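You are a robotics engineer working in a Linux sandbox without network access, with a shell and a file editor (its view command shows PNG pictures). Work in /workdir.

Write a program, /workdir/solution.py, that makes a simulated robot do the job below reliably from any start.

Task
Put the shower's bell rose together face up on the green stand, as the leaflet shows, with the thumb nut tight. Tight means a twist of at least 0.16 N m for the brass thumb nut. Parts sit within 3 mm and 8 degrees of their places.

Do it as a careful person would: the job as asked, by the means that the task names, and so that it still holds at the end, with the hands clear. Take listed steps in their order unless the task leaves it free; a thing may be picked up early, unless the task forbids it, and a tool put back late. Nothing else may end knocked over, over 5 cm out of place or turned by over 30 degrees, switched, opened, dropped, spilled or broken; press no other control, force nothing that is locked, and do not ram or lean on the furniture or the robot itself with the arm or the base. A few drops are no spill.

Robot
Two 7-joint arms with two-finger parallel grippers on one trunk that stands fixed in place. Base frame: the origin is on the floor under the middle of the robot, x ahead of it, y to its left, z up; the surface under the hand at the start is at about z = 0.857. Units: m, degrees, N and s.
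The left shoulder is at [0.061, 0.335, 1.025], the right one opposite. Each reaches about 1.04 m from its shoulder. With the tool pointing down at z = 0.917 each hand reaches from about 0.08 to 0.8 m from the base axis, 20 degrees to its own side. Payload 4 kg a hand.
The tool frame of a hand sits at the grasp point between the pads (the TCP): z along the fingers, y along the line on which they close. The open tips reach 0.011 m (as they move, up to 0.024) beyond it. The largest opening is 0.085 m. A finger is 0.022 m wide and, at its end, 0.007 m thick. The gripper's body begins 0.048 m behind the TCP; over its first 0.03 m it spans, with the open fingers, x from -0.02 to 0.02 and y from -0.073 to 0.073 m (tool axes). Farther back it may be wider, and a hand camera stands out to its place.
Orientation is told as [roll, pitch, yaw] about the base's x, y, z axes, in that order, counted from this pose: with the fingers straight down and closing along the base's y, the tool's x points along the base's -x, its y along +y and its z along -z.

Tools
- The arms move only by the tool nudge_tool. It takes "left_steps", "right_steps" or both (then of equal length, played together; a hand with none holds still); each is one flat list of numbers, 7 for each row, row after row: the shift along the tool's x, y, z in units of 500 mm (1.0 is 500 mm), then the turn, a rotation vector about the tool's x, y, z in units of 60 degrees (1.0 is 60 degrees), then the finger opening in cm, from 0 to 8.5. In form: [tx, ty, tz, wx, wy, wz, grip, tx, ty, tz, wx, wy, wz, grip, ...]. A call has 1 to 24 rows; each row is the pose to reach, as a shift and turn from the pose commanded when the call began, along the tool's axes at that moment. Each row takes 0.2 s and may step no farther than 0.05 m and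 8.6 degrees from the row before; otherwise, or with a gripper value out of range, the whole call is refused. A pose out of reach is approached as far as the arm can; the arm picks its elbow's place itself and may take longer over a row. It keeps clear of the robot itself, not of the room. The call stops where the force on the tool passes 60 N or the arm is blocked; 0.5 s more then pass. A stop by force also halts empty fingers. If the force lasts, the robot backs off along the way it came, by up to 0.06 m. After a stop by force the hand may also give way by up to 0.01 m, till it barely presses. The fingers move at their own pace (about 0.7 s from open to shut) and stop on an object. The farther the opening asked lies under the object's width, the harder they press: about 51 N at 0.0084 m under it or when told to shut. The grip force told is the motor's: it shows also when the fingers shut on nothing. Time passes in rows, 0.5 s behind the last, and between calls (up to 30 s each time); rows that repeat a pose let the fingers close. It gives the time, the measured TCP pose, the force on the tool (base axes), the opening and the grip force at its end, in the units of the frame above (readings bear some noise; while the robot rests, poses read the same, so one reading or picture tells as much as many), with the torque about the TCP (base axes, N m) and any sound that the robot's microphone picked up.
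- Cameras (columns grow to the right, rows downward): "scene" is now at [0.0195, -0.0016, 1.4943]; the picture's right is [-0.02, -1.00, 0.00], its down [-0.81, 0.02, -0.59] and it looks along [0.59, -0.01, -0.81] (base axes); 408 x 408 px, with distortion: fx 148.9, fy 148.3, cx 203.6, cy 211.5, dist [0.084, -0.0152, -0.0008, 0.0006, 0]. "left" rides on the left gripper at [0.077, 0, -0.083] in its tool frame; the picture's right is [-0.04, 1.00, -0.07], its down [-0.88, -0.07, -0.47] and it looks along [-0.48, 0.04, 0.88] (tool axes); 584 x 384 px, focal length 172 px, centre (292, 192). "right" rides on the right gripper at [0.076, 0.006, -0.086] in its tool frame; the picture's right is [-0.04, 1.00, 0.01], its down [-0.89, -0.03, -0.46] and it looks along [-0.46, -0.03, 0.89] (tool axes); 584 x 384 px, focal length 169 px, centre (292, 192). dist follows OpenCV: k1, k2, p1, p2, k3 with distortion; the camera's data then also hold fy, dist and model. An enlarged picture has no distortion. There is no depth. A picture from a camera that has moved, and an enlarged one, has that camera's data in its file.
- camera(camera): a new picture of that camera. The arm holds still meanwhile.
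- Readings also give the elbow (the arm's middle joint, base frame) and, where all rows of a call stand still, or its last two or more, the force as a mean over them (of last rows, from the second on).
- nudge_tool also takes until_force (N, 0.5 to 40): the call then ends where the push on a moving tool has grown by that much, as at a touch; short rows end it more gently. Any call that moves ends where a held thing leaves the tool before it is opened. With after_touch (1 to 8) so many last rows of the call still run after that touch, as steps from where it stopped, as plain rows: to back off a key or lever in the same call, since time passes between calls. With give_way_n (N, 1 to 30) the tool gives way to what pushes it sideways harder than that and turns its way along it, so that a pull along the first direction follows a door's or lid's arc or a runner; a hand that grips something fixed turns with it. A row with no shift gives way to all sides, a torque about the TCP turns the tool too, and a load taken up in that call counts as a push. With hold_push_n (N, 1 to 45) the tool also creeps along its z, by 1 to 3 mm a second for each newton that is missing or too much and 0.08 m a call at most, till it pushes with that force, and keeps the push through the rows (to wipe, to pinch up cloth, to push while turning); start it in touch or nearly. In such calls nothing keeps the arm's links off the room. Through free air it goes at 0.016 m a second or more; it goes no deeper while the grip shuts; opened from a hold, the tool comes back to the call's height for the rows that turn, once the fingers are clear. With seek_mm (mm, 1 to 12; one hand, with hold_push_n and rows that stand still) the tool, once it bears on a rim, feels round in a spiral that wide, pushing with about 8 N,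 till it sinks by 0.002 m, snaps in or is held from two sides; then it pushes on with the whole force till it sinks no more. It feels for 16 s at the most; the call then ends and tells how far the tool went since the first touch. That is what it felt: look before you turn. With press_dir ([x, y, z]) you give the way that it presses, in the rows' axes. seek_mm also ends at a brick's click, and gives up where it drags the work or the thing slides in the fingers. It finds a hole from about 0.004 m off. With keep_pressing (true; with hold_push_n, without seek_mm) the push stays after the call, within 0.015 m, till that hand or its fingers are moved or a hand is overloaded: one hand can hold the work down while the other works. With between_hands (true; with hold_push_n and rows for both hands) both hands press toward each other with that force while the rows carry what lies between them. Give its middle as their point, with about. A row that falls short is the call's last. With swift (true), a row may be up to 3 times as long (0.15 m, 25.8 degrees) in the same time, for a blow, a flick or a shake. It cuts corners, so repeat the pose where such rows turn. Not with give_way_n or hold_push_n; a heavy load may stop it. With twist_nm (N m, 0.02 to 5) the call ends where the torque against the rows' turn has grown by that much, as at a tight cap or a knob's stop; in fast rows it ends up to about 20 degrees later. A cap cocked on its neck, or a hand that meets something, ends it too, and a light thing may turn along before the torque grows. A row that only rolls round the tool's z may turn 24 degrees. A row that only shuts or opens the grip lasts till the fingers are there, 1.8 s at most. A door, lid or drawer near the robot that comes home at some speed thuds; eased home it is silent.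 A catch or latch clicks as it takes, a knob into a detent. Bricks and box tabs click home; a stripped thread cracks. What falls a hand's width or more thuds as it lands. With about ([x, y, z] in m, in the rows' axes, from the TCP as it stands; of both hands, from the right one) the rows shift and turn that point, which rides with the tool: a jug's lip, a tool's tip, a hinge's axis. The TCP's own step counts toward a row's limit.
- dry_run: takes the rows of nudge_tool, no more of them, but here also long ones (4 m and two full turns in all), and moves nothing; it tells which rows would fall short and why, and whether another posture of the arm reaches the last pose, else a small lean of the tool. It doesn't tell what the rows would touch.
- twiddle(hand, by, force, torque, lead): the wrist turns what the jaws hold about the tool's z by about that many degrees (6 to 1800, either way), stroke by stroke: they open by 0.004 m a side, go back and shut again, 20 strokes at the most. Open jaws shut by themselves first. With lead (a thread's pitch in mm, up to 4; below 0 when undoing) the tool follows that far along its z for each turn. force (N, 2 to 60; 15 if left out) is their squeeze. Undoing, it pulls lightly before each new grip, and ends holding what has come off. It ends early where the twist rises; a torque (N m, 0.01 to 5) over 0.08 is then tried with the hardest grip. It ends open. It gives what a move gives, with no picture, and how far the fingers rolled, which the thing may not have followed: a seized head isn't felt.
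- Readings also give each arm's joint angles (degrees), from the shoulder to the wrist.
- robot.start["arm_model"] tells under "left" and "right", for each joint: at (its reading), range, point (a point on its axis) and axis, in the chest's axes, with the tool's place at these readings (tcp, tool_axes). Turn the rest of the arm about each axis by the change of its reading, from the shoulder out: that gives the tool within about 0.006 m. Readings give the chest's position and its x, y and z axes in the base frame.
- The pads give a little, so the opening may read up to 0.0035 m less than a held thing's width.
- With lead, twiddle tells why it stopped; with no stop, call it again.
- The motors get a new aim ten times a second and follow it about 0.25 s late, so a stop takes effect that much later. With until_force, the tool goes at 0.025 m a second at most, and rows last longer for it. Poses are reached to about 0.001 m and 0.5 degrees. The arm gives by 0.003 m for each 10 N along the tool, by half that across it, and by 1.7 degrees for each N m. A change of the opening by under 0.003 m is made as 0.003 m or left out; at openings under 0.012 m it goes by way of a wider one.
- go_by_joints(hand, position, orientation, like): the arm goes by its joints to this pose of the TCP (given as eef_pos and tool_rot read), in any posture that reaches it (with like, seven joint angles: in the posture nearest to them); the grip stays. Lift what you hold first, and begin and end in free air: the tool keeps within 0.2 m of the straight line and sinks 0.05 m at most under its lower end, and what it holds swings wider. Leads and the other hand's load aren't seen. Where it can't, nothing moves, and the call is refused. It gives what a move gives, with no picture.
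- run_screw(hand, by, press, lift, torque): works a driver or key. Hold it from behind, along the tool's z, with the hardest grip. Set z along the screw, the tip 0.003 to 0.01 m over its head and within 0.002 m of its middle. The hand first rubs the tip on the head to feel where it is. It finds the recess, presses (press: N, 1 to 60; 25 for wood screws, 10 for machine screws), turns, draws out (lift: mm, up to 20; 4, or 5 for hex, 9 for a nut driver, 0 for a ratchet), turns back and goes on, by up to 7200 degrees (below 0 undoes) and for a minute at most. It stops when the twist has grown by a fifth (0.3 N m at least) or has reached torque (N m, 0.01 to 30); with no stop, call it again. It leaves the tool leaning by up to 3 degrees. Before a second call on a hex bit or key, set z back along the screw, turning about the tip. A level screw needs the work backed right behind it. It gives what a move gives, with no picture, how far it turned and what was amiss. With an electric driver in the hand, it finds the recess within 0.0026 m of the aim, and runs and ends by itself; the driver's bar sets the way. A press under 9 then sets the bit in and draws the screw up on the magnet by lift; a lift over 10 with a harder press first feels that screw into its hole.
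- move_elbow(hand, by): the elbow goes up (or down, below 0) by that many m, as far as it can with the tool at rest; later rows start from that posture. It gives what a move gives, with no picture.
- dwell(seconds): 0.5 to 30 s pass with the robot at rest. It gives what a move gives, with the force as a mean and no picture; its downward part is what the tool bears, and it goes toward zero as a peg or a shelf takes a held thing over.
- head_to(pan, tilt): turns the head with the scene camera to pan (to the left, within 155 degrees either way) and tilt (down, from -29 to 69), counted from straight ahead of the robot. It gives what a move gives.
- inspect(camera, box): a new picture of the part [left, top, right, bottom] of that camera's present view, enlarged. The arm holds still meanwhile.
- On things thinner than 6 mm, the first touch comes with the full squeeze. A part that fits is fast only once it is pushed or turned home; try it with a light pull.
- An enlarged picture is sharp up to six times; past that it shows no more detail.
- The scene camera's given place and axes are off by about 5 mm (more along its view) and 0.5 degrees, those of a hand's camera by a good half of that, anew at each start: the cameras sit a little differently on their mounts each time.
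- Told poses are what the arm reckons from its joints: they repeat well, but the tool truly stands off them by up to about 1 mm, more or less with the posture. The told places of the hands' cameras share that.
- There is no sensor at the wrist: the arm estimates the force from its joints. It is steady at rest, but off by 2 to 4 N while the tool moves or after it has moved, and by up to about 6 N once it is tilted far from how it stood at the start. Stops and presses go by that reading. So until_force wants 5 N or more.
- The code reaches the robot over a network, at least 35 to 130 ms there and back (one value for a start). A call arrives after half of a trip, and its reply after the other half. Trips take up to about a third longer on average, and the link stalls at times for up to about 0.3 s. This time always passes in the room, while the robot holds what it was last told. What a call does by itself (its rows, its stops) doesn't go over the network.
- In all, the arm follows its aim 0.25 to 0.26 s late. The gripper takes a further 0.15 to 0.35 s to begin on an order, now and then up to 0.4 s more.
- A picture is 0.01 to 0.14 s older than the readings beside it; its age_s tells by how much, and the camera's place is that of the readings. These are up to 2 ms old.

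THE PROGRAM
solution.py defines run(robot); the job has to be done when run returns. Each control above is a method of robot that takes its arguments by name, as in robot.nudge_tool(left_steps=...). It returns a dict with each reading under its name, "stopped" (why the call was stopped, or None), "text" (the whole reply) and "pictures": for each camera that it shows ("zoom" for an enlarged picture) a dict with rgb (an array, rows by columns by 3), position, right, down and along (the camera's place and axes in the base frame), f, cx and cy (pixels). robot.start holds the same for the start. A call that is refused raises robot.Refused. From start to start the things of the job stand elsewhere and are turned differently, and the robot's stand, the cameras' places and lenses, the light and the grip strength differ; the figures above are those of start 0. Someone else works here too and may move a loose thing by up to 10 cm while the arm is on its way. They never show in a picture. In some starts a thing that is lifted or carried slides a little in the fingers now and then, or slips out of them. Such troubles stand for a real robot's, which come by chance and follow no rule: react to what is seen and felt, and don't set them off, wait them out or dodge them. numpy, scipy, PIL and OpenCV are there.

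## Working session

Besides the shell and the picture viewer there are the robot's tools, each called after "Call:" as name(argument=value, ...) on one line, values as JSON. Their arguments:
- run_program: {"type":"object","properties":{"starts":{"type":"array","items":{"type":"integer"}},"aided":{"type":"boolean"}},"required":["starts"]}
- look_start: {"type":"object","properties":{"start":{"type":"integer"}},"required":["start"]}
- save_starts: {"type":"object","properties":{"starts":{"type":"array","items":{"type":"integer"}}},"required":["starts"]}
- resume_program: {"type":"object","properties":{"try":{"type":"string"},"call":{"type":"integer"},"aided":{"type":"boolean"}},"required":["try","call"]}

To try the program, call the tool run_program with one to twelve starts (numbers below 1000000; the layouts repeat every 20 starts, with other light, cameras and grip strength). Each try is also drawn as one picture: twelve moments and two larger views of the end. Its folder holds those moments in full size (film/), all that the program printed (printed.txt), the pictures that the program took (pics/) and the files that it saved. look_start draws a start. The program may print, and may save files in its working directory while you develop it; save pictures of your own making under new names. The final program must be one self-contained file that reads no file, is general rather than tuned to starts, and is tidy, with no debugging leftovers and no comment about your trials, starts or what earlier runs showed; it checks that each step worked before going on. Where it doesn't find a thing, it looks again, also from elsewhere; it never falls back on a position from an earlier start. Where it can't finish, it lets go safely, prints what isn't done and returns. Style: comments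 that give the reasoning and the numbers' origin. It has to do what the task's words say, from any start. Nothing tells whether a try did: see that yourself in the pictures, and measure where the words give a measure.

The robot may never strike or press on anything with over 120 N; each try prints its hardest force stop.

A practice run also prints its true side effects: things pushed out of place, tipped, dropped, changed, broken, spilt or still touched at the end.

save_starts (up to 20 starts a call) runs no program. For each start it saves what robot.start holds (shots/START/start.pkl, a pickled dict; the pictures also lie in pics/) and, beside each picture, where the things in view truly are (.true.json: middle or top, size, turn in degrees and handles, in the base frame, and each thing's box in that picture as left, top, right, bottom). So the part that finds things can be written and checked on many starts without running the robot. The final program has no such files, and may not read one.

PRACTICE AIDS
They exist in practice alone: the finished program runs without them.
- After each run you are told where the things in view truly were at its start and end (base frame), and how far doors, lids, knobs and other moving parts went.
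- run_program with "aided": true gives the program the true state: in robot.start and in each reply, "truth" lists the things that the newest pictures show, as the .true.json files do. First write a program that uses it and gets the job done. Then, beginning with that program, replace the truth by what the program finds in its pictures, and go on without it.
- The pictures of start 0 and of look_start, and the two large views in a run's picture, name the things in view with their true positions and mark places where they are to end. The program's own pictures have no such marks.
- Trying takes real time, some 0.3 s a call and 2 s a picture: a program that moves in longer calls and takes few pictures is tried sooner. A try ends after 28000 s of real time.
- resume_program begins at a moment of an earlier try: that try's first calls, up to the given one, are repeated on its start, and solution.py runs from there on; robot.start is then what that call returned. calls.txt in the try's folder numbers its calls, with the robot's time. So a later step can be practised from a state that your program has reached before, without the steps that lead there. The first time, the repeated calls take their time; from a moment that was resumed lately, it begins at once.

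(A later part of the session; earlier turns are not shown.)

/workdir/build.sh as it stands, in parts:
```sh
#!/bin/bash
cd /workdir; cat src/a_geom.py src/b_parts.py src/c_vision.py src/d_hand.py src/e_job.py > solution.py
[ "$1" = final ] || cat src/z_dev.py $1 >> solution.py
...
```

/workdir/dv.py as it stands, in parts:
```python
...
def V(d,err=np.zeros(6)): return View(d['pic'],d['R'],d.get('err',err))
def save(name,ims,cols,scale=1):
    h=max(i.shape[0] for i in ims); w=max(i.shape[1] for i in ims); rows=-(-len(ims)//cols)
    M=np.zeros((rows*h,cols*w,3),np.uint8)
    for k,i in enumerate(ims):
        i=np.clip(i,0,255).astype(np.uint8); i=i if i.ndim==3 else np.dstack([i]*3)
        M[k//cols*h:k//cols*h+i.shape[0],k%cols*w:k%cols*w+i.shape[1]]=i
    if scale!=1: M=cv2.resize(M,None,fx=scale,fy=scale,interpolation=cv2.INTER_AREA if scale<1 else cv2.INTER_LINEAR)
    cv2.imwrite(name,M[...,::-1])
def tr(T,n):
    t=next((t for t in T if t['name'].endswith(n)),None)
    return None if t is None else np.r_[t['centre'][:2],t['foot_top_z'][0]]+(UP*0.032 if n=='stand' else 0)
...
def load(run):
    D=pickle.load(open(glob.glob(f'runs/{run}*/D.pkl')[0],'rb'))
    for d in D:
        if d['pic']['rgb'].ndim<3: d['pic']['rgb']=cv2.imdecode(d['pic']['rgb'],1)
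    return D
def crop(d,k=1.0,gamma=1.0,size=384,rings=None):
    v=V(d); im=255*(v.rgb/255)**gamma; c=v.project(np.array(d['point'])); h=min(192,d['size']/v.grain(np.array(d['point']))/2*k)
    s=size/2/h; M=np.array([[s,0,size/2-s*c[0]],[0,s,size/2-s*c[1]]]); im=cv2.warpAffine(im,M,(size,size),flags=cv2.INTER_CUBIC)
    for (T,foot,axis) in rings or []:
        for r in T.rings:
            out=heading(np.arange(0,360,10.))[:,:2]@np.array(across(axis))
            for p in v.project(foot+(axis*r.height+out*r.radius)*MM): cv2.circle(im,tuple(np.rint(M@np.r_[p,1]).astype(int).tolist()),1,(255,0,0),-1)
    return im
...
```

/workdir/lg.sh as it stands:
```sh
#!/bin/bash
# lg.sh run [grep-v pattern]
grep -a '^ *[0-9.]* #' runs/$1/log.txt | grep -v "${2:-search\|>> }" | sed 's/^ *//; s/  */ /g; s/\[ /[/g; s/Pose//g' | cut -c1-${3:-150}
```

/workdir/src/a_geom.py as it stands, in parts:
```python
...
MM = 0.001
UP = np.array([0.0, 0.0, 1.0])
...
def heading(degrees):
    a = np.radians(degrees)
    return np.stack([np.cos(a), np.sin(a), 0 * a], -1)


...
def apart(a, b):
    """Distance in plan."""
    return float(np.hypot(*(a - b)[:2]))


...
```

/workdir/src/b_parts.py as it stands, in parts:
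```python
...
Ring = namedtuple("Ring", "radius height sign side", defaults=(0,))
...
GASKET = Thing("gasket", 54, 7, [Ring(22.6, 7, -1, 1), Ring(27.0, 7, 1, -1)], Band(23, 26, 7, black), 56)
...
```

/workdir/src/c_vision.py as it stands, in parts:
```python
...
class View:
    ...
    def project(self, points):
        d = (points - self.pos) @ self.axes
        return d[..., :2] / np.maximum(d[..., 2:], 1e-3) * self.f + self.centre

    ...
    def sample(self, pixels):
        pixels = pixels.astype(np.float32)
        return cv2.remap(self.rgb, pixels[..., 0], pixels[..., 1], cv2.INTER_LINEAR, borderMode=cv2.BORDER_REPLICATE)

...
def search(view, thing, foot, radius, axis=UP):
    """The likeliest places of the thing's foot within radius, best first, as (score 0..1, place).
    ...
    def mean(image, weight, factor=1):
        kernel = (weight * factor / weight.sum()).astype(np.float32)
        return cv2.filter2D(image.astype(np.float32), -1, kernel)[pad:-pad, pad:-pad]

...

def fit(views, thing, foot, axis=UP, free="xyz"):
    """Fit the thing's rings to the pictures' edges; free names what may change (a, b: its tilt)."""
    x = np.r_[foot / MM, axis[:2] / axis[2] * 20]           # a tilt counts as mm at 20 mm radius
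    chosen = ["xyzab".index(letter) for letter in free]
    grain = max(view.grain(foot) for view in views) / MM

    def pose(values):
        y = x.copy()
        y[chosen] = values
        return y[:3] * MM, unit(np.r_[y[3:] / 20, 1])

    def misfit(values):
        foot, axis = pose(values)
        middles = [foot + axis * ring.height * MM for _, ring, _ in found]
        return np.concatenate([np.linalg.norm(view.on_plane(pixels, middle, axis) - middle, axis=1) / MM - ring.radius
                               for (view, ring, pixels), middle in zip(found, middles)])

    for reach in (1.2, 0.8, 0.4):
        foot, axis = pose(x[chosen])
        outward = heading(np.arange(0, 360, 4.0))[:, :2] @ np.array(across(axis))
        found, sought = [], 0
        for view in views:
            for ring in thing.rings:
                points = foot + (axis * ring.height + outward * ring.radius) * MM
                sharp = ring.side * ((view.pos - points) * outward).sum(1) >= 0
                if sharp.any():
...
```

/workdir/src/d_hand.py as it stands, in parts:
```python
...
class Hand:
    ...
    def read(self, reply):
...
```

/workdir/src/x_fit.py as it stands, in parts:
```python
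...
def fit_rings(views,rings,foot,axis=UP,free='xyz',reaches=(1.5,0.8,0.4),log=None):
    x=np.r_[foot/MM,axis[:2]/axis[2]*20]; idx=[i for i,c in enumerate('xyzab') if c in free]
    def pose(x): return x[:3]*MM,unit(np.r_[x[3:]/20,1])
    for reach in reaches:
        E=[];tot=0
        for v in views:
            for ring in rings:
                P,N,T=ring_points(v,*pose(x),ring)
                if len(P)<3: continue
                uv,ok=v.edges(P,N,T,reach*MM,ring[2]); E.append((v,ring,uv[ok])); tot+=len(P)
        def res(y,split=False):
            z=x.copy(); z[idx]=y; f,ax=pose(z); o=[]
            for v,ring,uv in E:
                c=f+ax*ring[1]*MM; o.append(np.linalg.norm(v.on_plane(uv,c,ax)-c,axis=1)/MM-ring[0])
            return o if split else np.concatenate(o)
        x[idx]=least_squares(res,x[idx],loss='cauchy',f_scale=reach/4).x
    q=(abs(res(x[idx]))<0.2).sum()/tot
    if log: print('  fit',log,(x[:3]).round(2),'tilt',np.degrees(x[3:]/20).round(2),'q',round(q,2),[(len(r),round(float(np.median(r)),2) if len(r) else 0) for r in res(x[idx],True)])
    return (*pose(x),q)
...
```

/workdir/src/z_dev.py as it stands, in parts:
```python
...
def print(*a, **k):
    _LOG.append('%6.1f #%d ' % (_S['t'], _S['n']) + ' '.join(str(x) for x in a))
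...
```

```bash
cd /workdir; ./lg.sh 020_start33 'search\|>> \|fit_socket' 170 | sed -n '/pick gasket/,$p' | cut -c1-190 | head -90
```

```text
254.8 #215 << pick gasket ([0.9 23.3 25.4] ax[-0. -0.1] q0.71) gap 6.4
259.3 #218 fit [v58] bell xy ([439.1 -231.3 889. ] ax[0. 0.] q0.81) TRUE [438, -231] z[889, 969] yaw-116 tilt0
259.3 #218 << measure bell ([439.1 -231.3 889. ] ax[0. 0.] q0.81) gap 6.4
259.3 #218 << carry gasket [439.1 -231.3 889. ] gap 6.4
261.5 #221 fit [v59] gasket xyzab ([439. -232. 954.2] ax[-0.4 0.2] q0.68) TRUE [439, -232] z[954, 961] yaw112 tilt0
261.5 #221 fit [v59] gasket xyz ([438.8 -231.7 954.6] ax[-0. 0.1] q0.68) TRUE [439, -232] z[954, 961] yaw112 tilt0
261.5 #221 << in_hand gasket ([0.7 22.9 25.5] ax[-0. -0.1] q0.68) gap 6.4
262.6 #223 fit [v60] gasket xyzab ([440.5 -232.3 954.5] ax[-0.5 0.3] q0.66) TRUE [440, -233] z[954, 961] yaw112 tilt0
262.6 #223 fit [v60] gasket xyz ([440.3 -232. 954.9] ax[-0. 0.1] q0.63) TRUE [440, -233] z[954, 961] yaw112 tilt0
262.6 #223 << in_hand gasket ([0.3 23.6 25.4] ax[-0. -0.1] q0.63) gap 6.4
266.6 #228 fit [v61] gasket xyzab ([439.3 -231. 954.6] ax[-0.5 0.2] q0.70) TRUE [439, -231] z[954, 962] yaw112 tilt0
266.6 #228 fit [v61] gasket xyz ([439.1 -230.7 955. ] ax[-0. 0.1] q0.66) TRUE [439, -231] z[954, 962] yaw112 tilt0
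266.6 #228 << in_hand gasket ([0.7 23.3 25.3] ax[-0. -0.1] q0.66) gap 6.4
269.7 #232 fit [v62] gasket xyzab ([439.1 -232. 954.5] ax[-0.4 0.2] q0.70) TRUE [439, -232] z[954, 962] yaw112 tilt0
269.7 #232 fit [v62] gasket xyz ([439. -231.7 954.9] ax[-0. 0.1] q0.67) TRUE [439, -232] z[954, 962] yaw112 tilt0
269.7 #232 << in_hand gasket ([0.4 23.4 25.4] ax[-0. -0.1] q0.67) gap 6.4
270.9 #233 depth 0.01953933304128419 5.9813883470316576e-05
273.4 #236 fit [v63] bell xy ([438.8 -231.1 889. ] ax[0. 0.] q0.78) TRUE [438, -231] z[889, 969] yaw-116 tilt0
273.4 #236 << measure bell ([438.8 -231.1 889. ] ax[0. 0.] q0.78) gap 6.4
273.4 #236 << carry gasket [438.8 -231.1 889. ] gap 6.4
278.6 #242 fit [v64] gasket xyzab ([439.3 -231.4 954.7] ax[-0.5 0.2] q0.72) TRUE [439, -232] z[954, 962] yaw112 tilt0
278.6 #242 fit [v64] gasket xyz ([439.1 -231.1 955.2] ax[0. 0.1] q0.66) TRUE [439, -232] z[954, 962] yaw112 tilt0
278.6 #242 << in_hand gasket ([0.5 23.2 25.2] ax[-0. -0.1] q0.66) gap 6.4
279.9 #243 depth 0.02019929777807039 -0.0007401861165297063
282.7 #245 << put gasket True gap 10.8
286.9 #250 fit [v66] bell xyz ([439. -231. 889.5] ax[0. 0.] q0.70) TRUE [438, -231] z[889, 969] yaw-116 tilt0
286.9 #250 fit [v66] gasket xyz ([438.3 -231.8 948.2] ax[0. 0.] q0.34) TRUE [438, -232] z[945, 952] yaw111 tilt0
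286.9 #250 seated gasket None
286.9 #250 << is_seated gasket False gap 85.1
286.9 #250 NOT SEATED gasket
290.6 #253 fit [v67] nozzle plate xyz ([488.5 14. 875.5] ax[0. 0.] q1.00) TRUE [488, 13] z[875, 884] yaw53 tilt0
290.6 #253 << find nozzle plate ([488.5 14. 875.5] ax[0. 0.] q1.00) gap 85.1
290.6 #254 grasp (np.float64(9.0), np.int64(-90), array([0., 0., 0.]))
293.0 #258 fit [v69,v70] nozzle plate xyz ([488.5 13.9 874.7] ax[0. 0.] q0.78) TRUE [488, 13] z[875, 884] yaw53 tilt0
301.0 #264 fit [v71] nozzle plate xyzab ([488.7 13.7 900.2] ax[0.1 -0. ] q0.95) TRUE [488, 13] z[900, 909] yaw52 tilt0
301.0 #264 fit [v71] nozzle plate xyz ([488.7 13.7 900.2] ax[0. 0.] q0.95) TRUE [488, 13] z[900, 909] yaw52 tilt0
301.0 #264 << in_hand nozzle plate ([0.1 0. 20.8] ax[-0.1 -0.1] q0.95) gap 58.7
301.0 #264 << pick nozzle plate ([0.1 0. 20.8] ax[-0.1 -0.1] q0.95) gap 58.7
304.8 #267 fit [v72] bell xy ([439. -231.3 889. ] ax[0. 0.] q0.40) TRUE [438, -231] z[889, 969] yaw-116 tilt0
304.8 #267 fit [v72] spreader disc xy ([439.5 -231.7 936. ] ax[0. 0.] q0.67) TRUE [439, -232] z[936, 951] yaw-47 tilt0
304.8 #267 << measure bell ([438.8 -231.1 889. ] ax[0. 0.] q1.00) gap 58.7
304.8 #267 << carry nozzle plate [438.8 -231.1 889. ] gap 58.7
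306.9 #270 fit [v73] nozzle plate xyzab ([438.5 -231.1 973.5] ax[-0.1 0. ] q0.99) TRUE [438, -232] z[973, 982] yaw52 tilt0
306.9 #270 fit [v73] nozzle plate xyz ([438.5 -231. 973.5] ax[0. 0.] q0.99) TRUE [438, -232] z[973, 982] yaw52 tilt0
306.9 #270 << in_hand nozzle plate ([0.2 0. 20.9] ax[-0.1 -0.1] q0.99) gap 58.7
309.8 #271 depth 0.017249929576285683 0.000750070423714333
312.6 #273 << put nozzle plate True gap 63.6
316.6 #278 fit [v75] bell xyz ([440.1 -232.8 888.2] ax[0. 0.] q0.40) TRUE [438, -231] z[889, 969] yaw-116 tilt0
316.6 #278 fit [v75] nozzle plate xyz ([439.1 -231.5 952.1] ax[0. 0.] q1.00) TRUE [439, -232] z[952, 961] yaw52 tilt0
316.6 #278 fit [v74,v75] nozzle plate xyzab ([439.1 -231.5 952. ] ax[-0. 0.5] q0.97) TRUE [439, -232] z[952, 961] yaw52 tilt0
316.6 #278 seated nozzle plate [0.3 -0.5 -0.1]
316.6 #278 << is_seated nozzle plate True gap 85.1
320.1 #281 fit [v76] thumb nut xyz ([392.8 -17.3 874.2] ax[0. 0.] q1.00) TRUE [393, -18] z[875, 890] yaw-130 tilt0
320.1 #281 << find thumb nut ([392.8 -17.3 874.2] ax[0. 0.] q1.00) gap 85.1
320.1 #282 grasp (np.float64(8.35), np.int64(-25), array([0., 0., 0.]))
324.1 #286 fit [v78,v79] thumb nut xyz ([392.7 -17.1 874.7] ax[0. 0.] q0.99) TRUE [393, -18] z[875, 890] yaw-130 tilt0
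332.5 #292 fit [v80] thumb nut xyzab ([392.6 -17.7 899.8] ax[-0.1 -0. ] q0.94) TRUE [392, -18] z[900, 915] yaw-130 tilt0
332.5 #292 fit [v80] thumb nut xyz ([392.5 -17.7 899.8] ax[-0. 0.] q0.94) TRUE [392, -18] z[900, 915] yaw-130 tilt0
332.5 #292 << in_hand thumb nut ([0.2 0.1 30.2] ax[0.1 -0. ] q0.94) gap 24.0
332.5 #292 << pick thumb nut ([0.2 0.1 30.2] ax[0.1 -0. ] q0.94) gap 24.0
336.9 #295 fit [v81] bell xy ([440.8 -238.2 889. ] ax[0. 0.] q0.22) TRUE [438, -231] z[889, 969] yaw-116 tilt0
336.9 #295 fit [v81] nozzle plate xy ([439.1 -231.6 952. ] ax[0. 0.] q1.00) TRUE [439, -232] z[952, 961] yaw52 tilt0
336.9 #295 << measure bell ([438.8 -231.1 889. ] ax[0. 0.] q1.00) gap 24.0
336.9 #295 << carry thumb nut [438.8 -231.1 889. ] gap 24.0
339.0 #298 fit [v82] thumb nut xyzab ([438.2 -231.5 972.9] ax[0. 0.3] q0.89) TRUE [438, -232] z[973, 988] yaw165 tilt0
339.0 #298 fit [v82] thumb nut xyz ([438.2 -231.3 973.1] ax[-0.1 -0.1] q0.89) TRUE [438, -232] z[973, 988] yaw165 tilt0
339.0 #298 << in_hand thumb nut ([0.1 -0.1 29.7] ax[0.1 0. ] q0.89) gap 24.0
342.0 #302 fit [v83] thumb nut xyzab ([439.3 -231.8 973.2] ax[0. 0.2] q0.87) TRUE [439, -232] z[973, 988] yaw165 tilt0
342.0 #302 fit [v83] thumb nut xyz ([439.3 -231.6 973.3] ax[-0.1 -0.1] q0.86) TRUE [439, -232] z[973, 988] yaw165 tilt0
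342.0 #302 << in_hand thumb nut ([-0.1 -0.1 29.8] ax[0.1 0. ] q0.86) gap 24.0
345.3 #304 depth 0.0020705337515289912 0.0069294956403402885
345.3 #304 << put thumb nut True gap 24.0
354.3 #305 twiddle [0.4387 -0.2316 0.9964] -270.2002618000524 [42.2 15.4 35.8 100.6 -10. 66.9 -93.6] ['head pan, tilt: [-9.0, 53.8]', 'fingers rolled: 180.0', 'strokes: 2
370.4 #308 twiddle [0.4393 -0.2305 0.9958] -255.4003490665593 [29. 14.6 18.1 99.7 -4.6 66.7 -84.9] ['head pan, tilt: [-9.0, 53.8]', 'fingers rolled: 180.0', 'strokes: 2']
386.5 #311 twiddle [0.4385 -0.2311 0.9956] -255.60026180005235 [23.6 14.1 11.9 100. -3.5 66.1 -86.3] ['head pan, tilt: [-9.0, 53.8]', 'fingers rolled: 180.0', 'strokes: 2
402.1 #314 twiddle [0.4389 -0.23 0.9948] -256.09982546685325 [23.5 14.2 11.1 100. -2.7 65.9 -87.8] ['head pan, tilt: [-9.0, 53.8]', 'fingers rolled: 180.0', 'strokes: 2']
417.8 #317 twiddle [0.4391 -0.2304 0.995 ] -255.2998254668533 [22.4 14.4 10.2 99.8 -3. 66.2 -86.6] ['head pan, tilt: [-9.0, 53.8]', 'fingers rolled: 180.0', 'strokes: 2']
433.4 #320 twiddle [0.4385 -0.2307 0.9943] -256.19965093344075 [22.4 14.1 9.7 100.2 -2.4 65.7 -88.1] ['head pan, tilt: [-9.0, 53.8]', 'fingers rolled: 180.0', 'strokes: 2
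449.1 #323 twiddle [0.4394 -0.2302 0.9935] -255.19991273349308 [21.9 14.5 9.5 99.9 -2.7 65.9 -86.9] ['head pan, tilt: [-9.0, 53.8]', 'fingers rolled: 180.0', 'strokes: 2'
464.6 #326 twiddle [0.4389 -0.2298 0.9934] -255.79999999999995 [21.9 14.4 9.1 100.1 -2.4 65.7 -87.8] ['head pan, tilt: [-9.0, 53.8]', 'fingers rolled: 180.0', 'strokes: 2
480.3 #329 twiddle [0.4389 -0.2309 0.9933] -255.89999999999998 [21.5 14.4 8.9 100.1 -2.4 65.8 -87.8] ['head pan, tilt: [-9.0, 53.8]', 'fingers rolled: 180.0', 'strokes: 2
495.9 #332 twiddle [0.4397 -0.2305 0.9928] -255.79999999999998 [21.5 14.7 8.8 99.7 -2.4 66. -87.7] ['head pan, tilt: [-9.0, 53.8]', 'fingers rolled: 180.0', 'strokes: 2']
511.4 #335 twiddle [0.4387 -0.2307 0.9922] -255.59999999999997 [21.2 14.2 8.5 100.5 -2.3 65.2 -87.6] ['head pan, tilt: [-9.0, 53.8]', 'fingers rolled: 180.0', 'strokes: 2
536.2 #338 !! twiddle [0.4389, -0.2312, 0.9919] [19.7, 14.2, 6.9, 100.5, -2.1, 65.2, -77.1] ['fingers rolled: 157.0', 'strokes: 3', 'stopped: the twist at the wrist rose 
536.2 #338 twiddle [0.4389 -0.2312 0.9919] -245.00052360050347 [19.7 14.2 6.9 100.5 -2.1 65.2 -77.1] ['fingers rolled: 157.0', 'strokes: 3', 'stopped: the twist at the wr
554.8 #341 !! twiddle [0.4387, -0.2314, 0.9917] [-0.5, 16.0, -19.1, 99.2, 5.6, 66.1, 69.4] ['fingers rolled: 8.0', 'strokes: 2', 'stopped: the twist at the wrist rose to 
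554.8 #341 twiddle [0.4387 -0.2314 0.9917] -90.4 [-0.5 16. -19.1 99.2 5.6 66.1 69.4] ['fingers rolled: 8.0', 'strokes: 2', 'stopped: the twist at the wrist rose to the to
556.6 #343 << tighten None gap 35.6
560.9 #348 fit [v85] bell xyz ([439.6 -232.4 888. ] ax[0. 0.] q0.42) TRUE [438, -231] z[889, 969] yaw-114 tilt0
560.9 #348 fit [v85] thumb nut xyz ([438.2 -230.8 966.9] ax[0. 0.] q0.51) TRUE [438, -231] z[960, 976] yaw132 tilt0
```

```bash
cd /workdir && ./lg.sh 020_start41 '>> \|fit_socket' 170 | sed -n '/is_seated spreader/,$p' | head -50
```

```text
191.2 #159 << is_seated spreader disc True gap 85.3
195.4 #162 search v46 gasket r 15 [(0.61, '[347.3 201.6 871.5]'), (0.0, '[328.4 182. 871.5]')]
195.4 #162 fit [v46] gasket xyz ([347.4 201.1 870.4] ax[0. 0.] q0.36) TRUE [344, 200] z[871, 878] yaw-174 tilt0
195.4 #163 search v47 gasket r 120 [(0.68, '[344.7 200.7 871.5]'), (0.2, '[343.9 91.7 871.5]')]
197.0 #165 search v48 gasket r 15 [(0.6, '[347.4 202.1 871.5]'), (0.0, '[329.2 185.2 871.5]')]
197.0 #165 fit [v48] gasket xyz ([347.9 201.7 872.2] ax[0. 0.] q0.35) TRUE [344, 200] z[871, 878] yaw-174 tilt0
200.0 #167 search v49 gasket r 450 [(0.7, '[344.4 197.4 871.5]'), (0.25, '[706.3 183.9 871.5]')]
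200.0 #168 search v50 gasket r 8 [(0.7, '[345.7 197.4 871.5]'), (0.0, '[336.3 189.3 871.5]')]
203.3 #170 search v51 gasket r 15 [(0.61, '[347.8 201.5 871.5]'), (0.0, '[330.2 181.9 871.5]')]
203.3 #170 fit [v51] gasket xyz ([347.8 201.4 871.2] ax[0. 0.] q0.36) TRUE [344, 200] z[871, 878] yaw-174 tilt0
203.3 #171 search v52 gasket r 120 [(0.69, '[344.9 200.6 871.5]'), (0.21, '[369.6 220.5 871.5]')]
204.9 #173 search v53 gasket r 15 [(0.6, '[347.6 201.3 871.5]'), (0.0, '[329.4 185.1 871.5]')]
204.9 #173 fit [v53] gasket xyz ([348. 201.6 872. ] ax[0. 0.] q0.37) TRUE [344, 200] z[871, 878] yaw-174 tilt0
204.9 #174 search v54 gasket r 8 [(0.01, '[706.3 176.5 871.5]'), (0.0, '[698.2 175.8 871.5]')]
204.9 #175 search v55 gasket r 8 [(0.0, '[181. -333.3 871.5]'), (0.0, '[181. -333.3 871.5]')]
208.4 #177 search v56 gasket r 450 [(0.77, '[344.4 198. 871.5]'), (0.3, '[208.2 327.4 871.5]')]
208.4 #178 search v57 gasket r 8 [(0.7, '[347.1 201.4 871.5]'), (0.0, '[336.3 189.9 871.5]')]
212.0 #180 search v58 gasket r 15 [(0.61, '[347.7 201.4 871.5]'), (0.0, '[331.5 185.8 871.5]')]
212.0 #180 fit [v58] gasket xyz ([347.9 201.8 872.2] ax[0. 0.] q0.35) TRUE [344, 200] z[871, 878] yaw-174 tilt0
212.0 #181 search v59 gasket r 120 [(0.7, '[345.5 200.6 871.5]'), (0.19, '[369.3 220.5 871.5]')]
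213.6 #183 search v60 gasket r 15 [(0.61, '[347.5 201.9 871.5]'), (0.0, '[329.9 185. 871.5]')]
213.6 #183 fit [v60] gasket xyz ([347.6 201.8 872. ] ax[0. 0.] q0.35) TRUE [344, 200] z[871, 878] yaw-174 tilt0
213.6 #184 search v61 gasket r 8 [(0.06, '[211.5 330.8 871.5]'), (0.0, '[200.1 319.3 871.5]')]
213.6 #185 search v62 gasket r 8 [(0.04, '[521.7 -196.4 871.5]'), (0.0, '[519.6 -209.2 871.5]')]
217.4 #187 search v63 gasket r 450 [(0.23, '[117.3 -92.7 871.5]'), (0.2, '[164.5 -302.1 871.5]')]
217.4 #188 search v64 gasket r 8 [(0.14, '[117.3 -94.1 871.5]'), (0.0, '[109.2 -100.8 871.5]')]
217.4 #189 search v65 gasket r 8 [(0.35, '[170.6 -303.4 871.5]'), (0.0, '[156.4 -310.2 871.5]')]
217.4 #190 search v66 gasket r 8 [(0.18, '[162.5 -377.7 871.5]'), (0.0, '[147. -383.1 871.5]')]
217.4 #190 Not done: I cannot find the gasket
```

```bash
cd /workdir && cat > /tmp/s.py <<'E'
exec(open('dv.py').read())
A=load('020_start33'); B=load('020_start41')
save('pics/m.png',[crop(B[46],gamma=.6),crop(B[47],k=.5,gamma=.6),crop(A[65],gamma=.6),crop(A[66],gamma=.6),crop(A[72],gamma=.7),crop(A[81]),crop(A[84]),crop(A[85])],4)
print([t for t in B[46]['truth'] if 'gasket' in t['name']])
E
python3 /tmp/s.py
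```

```text
[{'name': 'black rubber gasket', 'centre': [0.344, 0.2, 0.875], 'size': [0.053, 0.053, 0.007], 'yaw': -174.0, 'tilt': 0, 'foot_top_z': [0.871, 0.878]}]
```

View /workdir/pics/m.png

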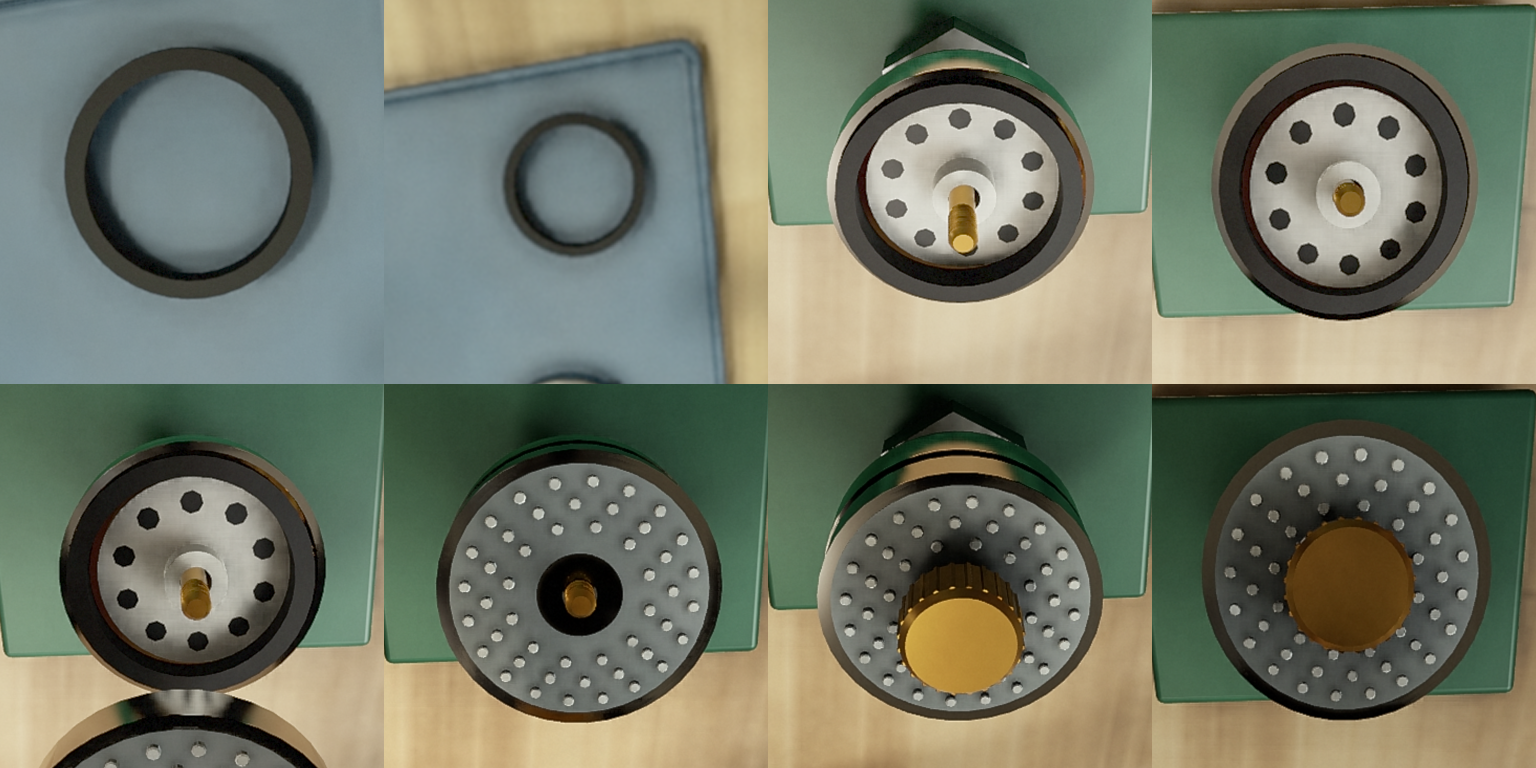

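```bash
cd /workdir && cat > /tmp/s.py <<'E'
exec(open('dv.py').read())
import json,collections
S=collections.defaultdict(collections.Counter)
for f in glob.glob('shots/*/pics/*scene*.true.json'):
    T=json.load(open(f)); T=T if isinstance(T,list) else T.get('things',T)
    for t in T:
        for n in ('stand','bell','limiter','screen','disc','gasket','plate','nut'):
            if t['name'].endswith(n) and 'size' in t: S[n][tuple(t['size'])]+=1
for k,v in S.items(): print(k,dict(v))
for run,i in (('020_start41',46),('020_start33',53),('020_start38',46)):
    D=load(run); i=[k for k,d in enumerate(D) if 'find:gasket' in d['tag']][0]; d=D[i]; v=V(d); f=tr(d['truth'],'gasket')
    ang=np.arange(0,360,10.); rr=np.arange(17,31,.5)
    print(run,i,'cam',((v.pos-f)/MM).round(0),f)
    for a in (0,90,180,270):
        pts=f+UP*7*MM+heading(np.array(float(a)))*rr[:,None]*MM
        print(a,v.sample(v.project(pts)[None])[0].mean(1).astype(int))
print(rr)
E
python3 /tmp/s.py
```

```text
stand {(0.12, 0.09, 0.032): 20}
bell {(0.058, 0.058, 0.08): 20}
limiter {(0.02, 0.02, 0.01): 20}
screen {(0.029, 0.029, 0.009): 20}
disc {(0.042, 0.042, 0.015): 20}
gasket {(0.053, 0.053, 0.007): 20}
plate {(0.058, 0.058, 0.009): 20}
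nut {(0.024, 0.024, 0.016): 20}
020_start41 46 cam [  4.  40. 222.] [0.344 0.2   0.871]
0 [74 72 71 69 69 66 64 66 68 25 18 20 19 19 19 20 19 19 19 19 23 30 34 37 42 45 52 68]
90 [77 75 73 72 73 71 68 69 68 66 63 59 22 17 16 15 17 17 16 17 13 35 49 53 56 55 56 59]
180 [74 67 49 38 30 23 15  7  5  3  3  3  3 12 22 23 22 22 23 23 22 26 66 80 78 80 79 79]
270 [56 53 53 53 49 43 38 31  3  2  3 12 24 24 24 24 24 24 23 25 71 91 88 90 92 90 93 93]
020_start33 53 cam [-10.  45. 222.] [0.494 0.096 0.875]
0 [57 51 50 50 49 49 48 48 46 36  5  8 25 24 25 25 23 25 25 24 38 43 45 46 48 53 57 61]
90 [80 78 76 75 74 73 72 70 70 68 66 60 22 22 23 21 22 22 22 22 20  3 26 27 30 34 34 35]
180 [71 65 56 48 40 35 31 27 21 20 19  4 25 23 23 23 23 22 23 23 38 62 61 65 67 71 74 77]
270 [32 30 28 27 25 23 25 10  1  2  2 13 27 26 27 27 26 27 28 25 66 84 84 81 83 85 84 84]
020_start38 47 cam [ -1.  36. 216.] [0.462 0.099 0.868]
0 [78 77 73 69 70 69 66 67 65 49  5 17 16 16 17 17 18 18 17 19 33 35 37 41 47 52 55 66]
90 [83 81 80 80 80 77 76 74 68 62 52 56 21 19 17 17 18 18 18 19 17 44 50 53 52 51 55 56]
180 [75 64 49 38 30 20  7  6  0  1  1  2 18 24 24 23 20 24 22 22 27 83 82 81 84 84 86 91]
270 [46 42 40 41 40 41 39 28  1  1  2 10 19 19 22 21 22 20 21 20 81 83 82 85 83 85 86 84]
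[17.  17.5 18.  18.5 19.  19.5 20.  20.5 21.  21.5 22.  22.5 23.  23.5 24.  24.5 25.  25.5 26.  26.5 27.  27.5 28.  28.5 29.  29.5 30.  30.5]
```

```bash
cd /workdir && python3 - <<'E'
p='src/c_vision.py'; s=open(p).read()
s=s.replace('''def fit(views, thing, foot, axis=UP, free="xyz"):''','''def fit(views, thing, foot, axis=UP, free="xyz", reaches=(1.2, 0.8, 0.4)):''').replace("for reach in (1.2, 0.8, 0.4):","for reach in reaches:")
open(p,'w').write(s)
E
cat > /tmp/s.py <<'E'
exec(open('dv.py').read())
G2=GASKET._replace(rings=[Ring(22.6,7,-1,1),Ring(27,7,1,-1),Ring(22.6,7,1,-1),Ring(27,7,-1,1)])
for run in ('020_start41','020_start33','020_start38'):
    D=load(run)
    for i,d in enumerate(D):
        if 'gasket' in d['tag'] and d['size']<0.1 and 'measure' not in d['tag']:
            f=tr(d['truth'],'gasket')
            if f is None or apart(f,np.array(d['point']))>0.02: continue
            v=V(d); out=[]
            for G in (GASKET,G2):
                sc,p=search(v,G,f,10*MM)[0]; a=fit([v],G,p); b=fit([v],G,p,reaches=(3.5,2,1,.4))
                out.append('%.2f %s | %s %.2f | %s %.2f'%(sc,((p-f)/MM).round(1)[:2],((a.foot-f)/MM).round(1),a.quality,((b.foot-f)/MM).round(1),b.quality))
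            print(run[-2:],i,d['tag'][-14:],' ## '.join(out).replace('  ',' '))
E
python3 /tmp/s.py; grep -a 'twiddle' runs/020_start33/log.txt | tail -4 | cut -c1-420
```

```text
41 46 et/find:gasket 0.61 [3.4 1.3] | [ 3.4 1.1 -0.7] 0.37 | [ 3.7 0.6 -2.7] 0.31 ## 0.26 [ 0. -0.7] | [-0.8 0.2 0.5] 0.80 | [-0.8 0.2 0.5] 0.80
41 48 et/find:gasket 0.60 [3.4 1.3] | [3.9 1.7 1.2] 0.34 | [ 4.1 1.2 -0.6] 0.32 ## 0.28 [ 0. -0.7] | [-0.4 0.1 0.7] 0.82 | [-0.4 0.1 0.7] 0.82
41 51 et/find:gasket 0.59 [3.4 1.3] | [3.8 1.3 0.1] 0.33 | [ 3.9 0.9 -1.1] 0.31 ## 0.26 [ 0. -0.7] | [-0.4 0.1 0.5] 0.83 | [-0.4 0.1 0.5] 0.83
41 53 et/find:gasket 0.59 [3.4 1.3] | [4. 1.7 1.2] 0.34 | [ 4.3 0.2 -3.7] 0.24 ## 0.28 [ 0.7 -0.7] | [-0.4 0.1 0.4] 0.81 | [-0.4 0.1 0.4] 0.81
41 58 et/find:gasket 0.60 [3.4 2. ] | [3.9 1.9 1.5] 0.37 | [4.1 1.5 0. ] 0.32 ## 0.31 [ 0. -0.7] | [-0.4 0.2 0.6] 0.83 | [-0.4 0.2 0.6] 0.83
41 60 et/find:gasket 0.61 [3.4 1.3] | [3.6 1.8 0.9] 0.34 | [ 3.9 0.2 -3.5] 0.30 ## 0.30 [ 0. -0.7] | [-0.6 0.2 0.6] 0.83 | [-0.6 0.2 0.6] 0.83
33 53 et/find:gasket 0.58 [1.4 0. ] | [-0.  0.2 0.2] 0.91 | [-0.  0.2 0.2] 0.91 ## 0.31 [ 0.7 -0.7] | [-0.1 0.2 0.2] 0.91 | [-0.1 0.2 0.2] 0.91
33 55 /pick:gasket 0.57 [1.4 0. ] | [-0.  0.3 0.2] 0.90 | [-0.  0.3 0.2] 0.90 ## 0.31 [0.7 0. ] | [-0.  0.3 0.3] 0.92 | [-0.  0.3 0.3] 0.92
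33 56 /pick:gasket 0.63 [0. 0.] | [0.2 0.2 0. ] 0.97 | [0.2 0.2 0. ] 0.97 ## 0.55 [0. 0.] | [0.2 0.2 0.1] 0.97 | [0.2 0.2 0.1] 0.97
33 57 in_hand:gasket 0.47 [-0.7 0. ] | [-0.1 0.6 0.7] 0.72 | [-0.1 0.6 0.7] 0.72 ## 0.36 [0. 0.] | [-0.1 0.5 0.7] 0.67 | [-0.1 0.5 0.7] 0.67
33 59 in_hand:gasket 0.42 [0. 0.] | [-0.2 0.4 0.7] 0.68 | [-0.2 0.4 0.7] 0.68 ## 0.33 [0. 0.] | [-0.2 0.3 0.6] 0.67 | [-0.2 0.3 0.6] 0.67
33 60 in_hand:gasket 0.42 [-0.7 4.7] | [-0.4 5.4 0.9] 0.23 | [-0.4 5.4 0.9] 0.23 ## 0.32 [0.7 0.7] | [0.3 1. 1. ] 0.63 | [0.3 1. 1. ] 0.64
33 61 in_hand:gasket 0.43 [-0.7 4. ] | [-0.7 4.8 1.2] 0.23 | [-0.7 4.8 1.1] 0.23 ## 0.33 [ 0. -0.7] | [0.1 0.3 1.1] 0.66 | [0.1 0.3 1.1] 0.67
33 62 in_hand:gasket 0.42 [0. 0.] | [-0.1 0.4 1. ] 0.66 | [-0.1 0.4 1. ] 0.67 ## 0.33 [0. 0.] | [-0.  0.3 1. ] 0.66 | [-0.  0.3 1. ] 0.66
33 64 in_hand:gasket 0.41 [-0.7 4.7] | [-0.7 5.3 1.3] 0.24 | [-0.8 5.4 1.4] 0.24 ## 0.32 [0. 0.] | [0.1 0.9 1.3] 0.66 | [0.1 0.9 1.3] 0.66
33 65 _seated:gasket 0.62 [1.4 0.7] | [0.6 1.2 0.7] 0.68 | [0.6 1.2 0.8] 0.68 ## 0.52 [0.7 0.7] | [0.5 0.9 0.3] 0.84 | [0.5 0.9 0.3] 0.84
33 66 _seated:gasket 0.34 [ 0. -2.] | [0.3 0.2 3. ] 0.34 | [0.1 0.8 5. ] 0.53 ## 0.05 [ 1.4 -0.7] | [0.6 0.3 3.3] 0.24 | [0.5 0.9 0.1] 0.69
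38 47 et/find:gasket 0.48 [1.4 0. ] | [-0.2 0.1 -0.3] 0.87 | [-0.2 0.1 -0.3] 0.87 ## 0.21 [ 0. -0.7] | [-0.2 0.1 -0.1] 0.81 | [-0.2 0.1 -0.2] 0.82
38 49 /pick:gasket 0.47 [0.7 0. ] | [-0.2 0.1 -0.3] 0.86 | [-0.2 0.1 -0.3] 0.86 ## 0.21 [ 0. -0.7] | [-0.2 0. -0.2] 0.83 | [-0.2 0. -0.2] 0.83
38 50 /pick:gasket 0.60 [0. 0.] | [-0.4 -0.1 -0. ] 0.89 | [-0.4 -0.1 -0. ] 0.89 ## 0.51 [0. 0.] | [-0.4 -0.1 0.1] 0.93 | [-0.4 -0.1 0.1] 0.93
38 51 in_hand:gasket 0.58 [-0.7 -0.7] | [-0.3 -0.7 0.3] 0.76 | [-0.3 -0.7 0.3] 0.76 ## 0.32 [ 0. -0.7] | [-0.3 -0.7 0.4] 0.69 | [-0.3 -0.7 0.3] 0.69
38 53 in_hand:gasket 0.52 [0. 0.7] | [-0.1 0.5 0.4] 0.76 | [-0.1 0.5 0.4] 0.76 ## 0.31 [0. 0.] | [-0.1 0.5 0.5] 0.60 | [-0.1 0.5 0.5] 0.60
38 55 in_hand:gasket 0.51 [0. 0.] | [-0.3 0.3 0.6] 0.67 | [-0.3 0.3 0.6] 0.67 ## 0.30 [0. 0.] | [-0.3 0.3 0.7] 0.54 | [-0.3 0.3 0.7] 0.54
38 56 _seated:gasket 0.63 [0.7 0. ] | [0.3 0.2 0.2] 0.84 | [0.3 0.2 0.2] 0.82 ## 0.48 [0.7 0. ] | [0.3 0.2 0.2] 0.91 | [0.3 0.2 0.2] 0.91
38 57 _seated:gasket 0.44 [ 0. -2.] | [ 0.3 -1.  2.9] 0.32 | [ 0.7 -0.6 4.8] 0.53 ## 0.00 [0. 1.3] | [0.5 0.2 0.9] 0.60 | [0.5 0.2 0.9] 0.60
 536.2 #338 !! twiddle [0.4389, -0.2312, 0.9919] [19.7, 14.2, 6.9, 100.5, -2.1, 65.2, -77.1] ['fingers rolled: 157.0', 'strokes: 3', 'stopped: the twist at the wrist rose to the torque asked for']
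 536.2 #338 twiddle [ 0.4389 -0.2312  0.9919] -245.00052360050347 [ 19.7  14.2   6.9 100.5  -2.1  65.2 -77.1] ['fingers rolled: 157.0', 'strokes: 3', 'stopped: the twist at the wrist rose to the torque asked for']
 554.8 #341 !! twiddle [0.4387, -0.2314, 0.9917] [-0.5, 16.0, -19.1, 99.2, 5.6, 66.1, 69.4] ['fingers rolled: 8.0', 'strokes: 2', 'stopped: the twist at the wrist rose to the torque asked for']
 554.8 #341 twiddle [ 0.4387 -0.2314  0.9917] -90.4 [ -0.5  16.  -19.1  99.2   5.6  66.1  69.4] ['fingers rolled: 8.0', 'strokes: 2', 'stopped: the twist at the wrist rose to the torque asked for']
```

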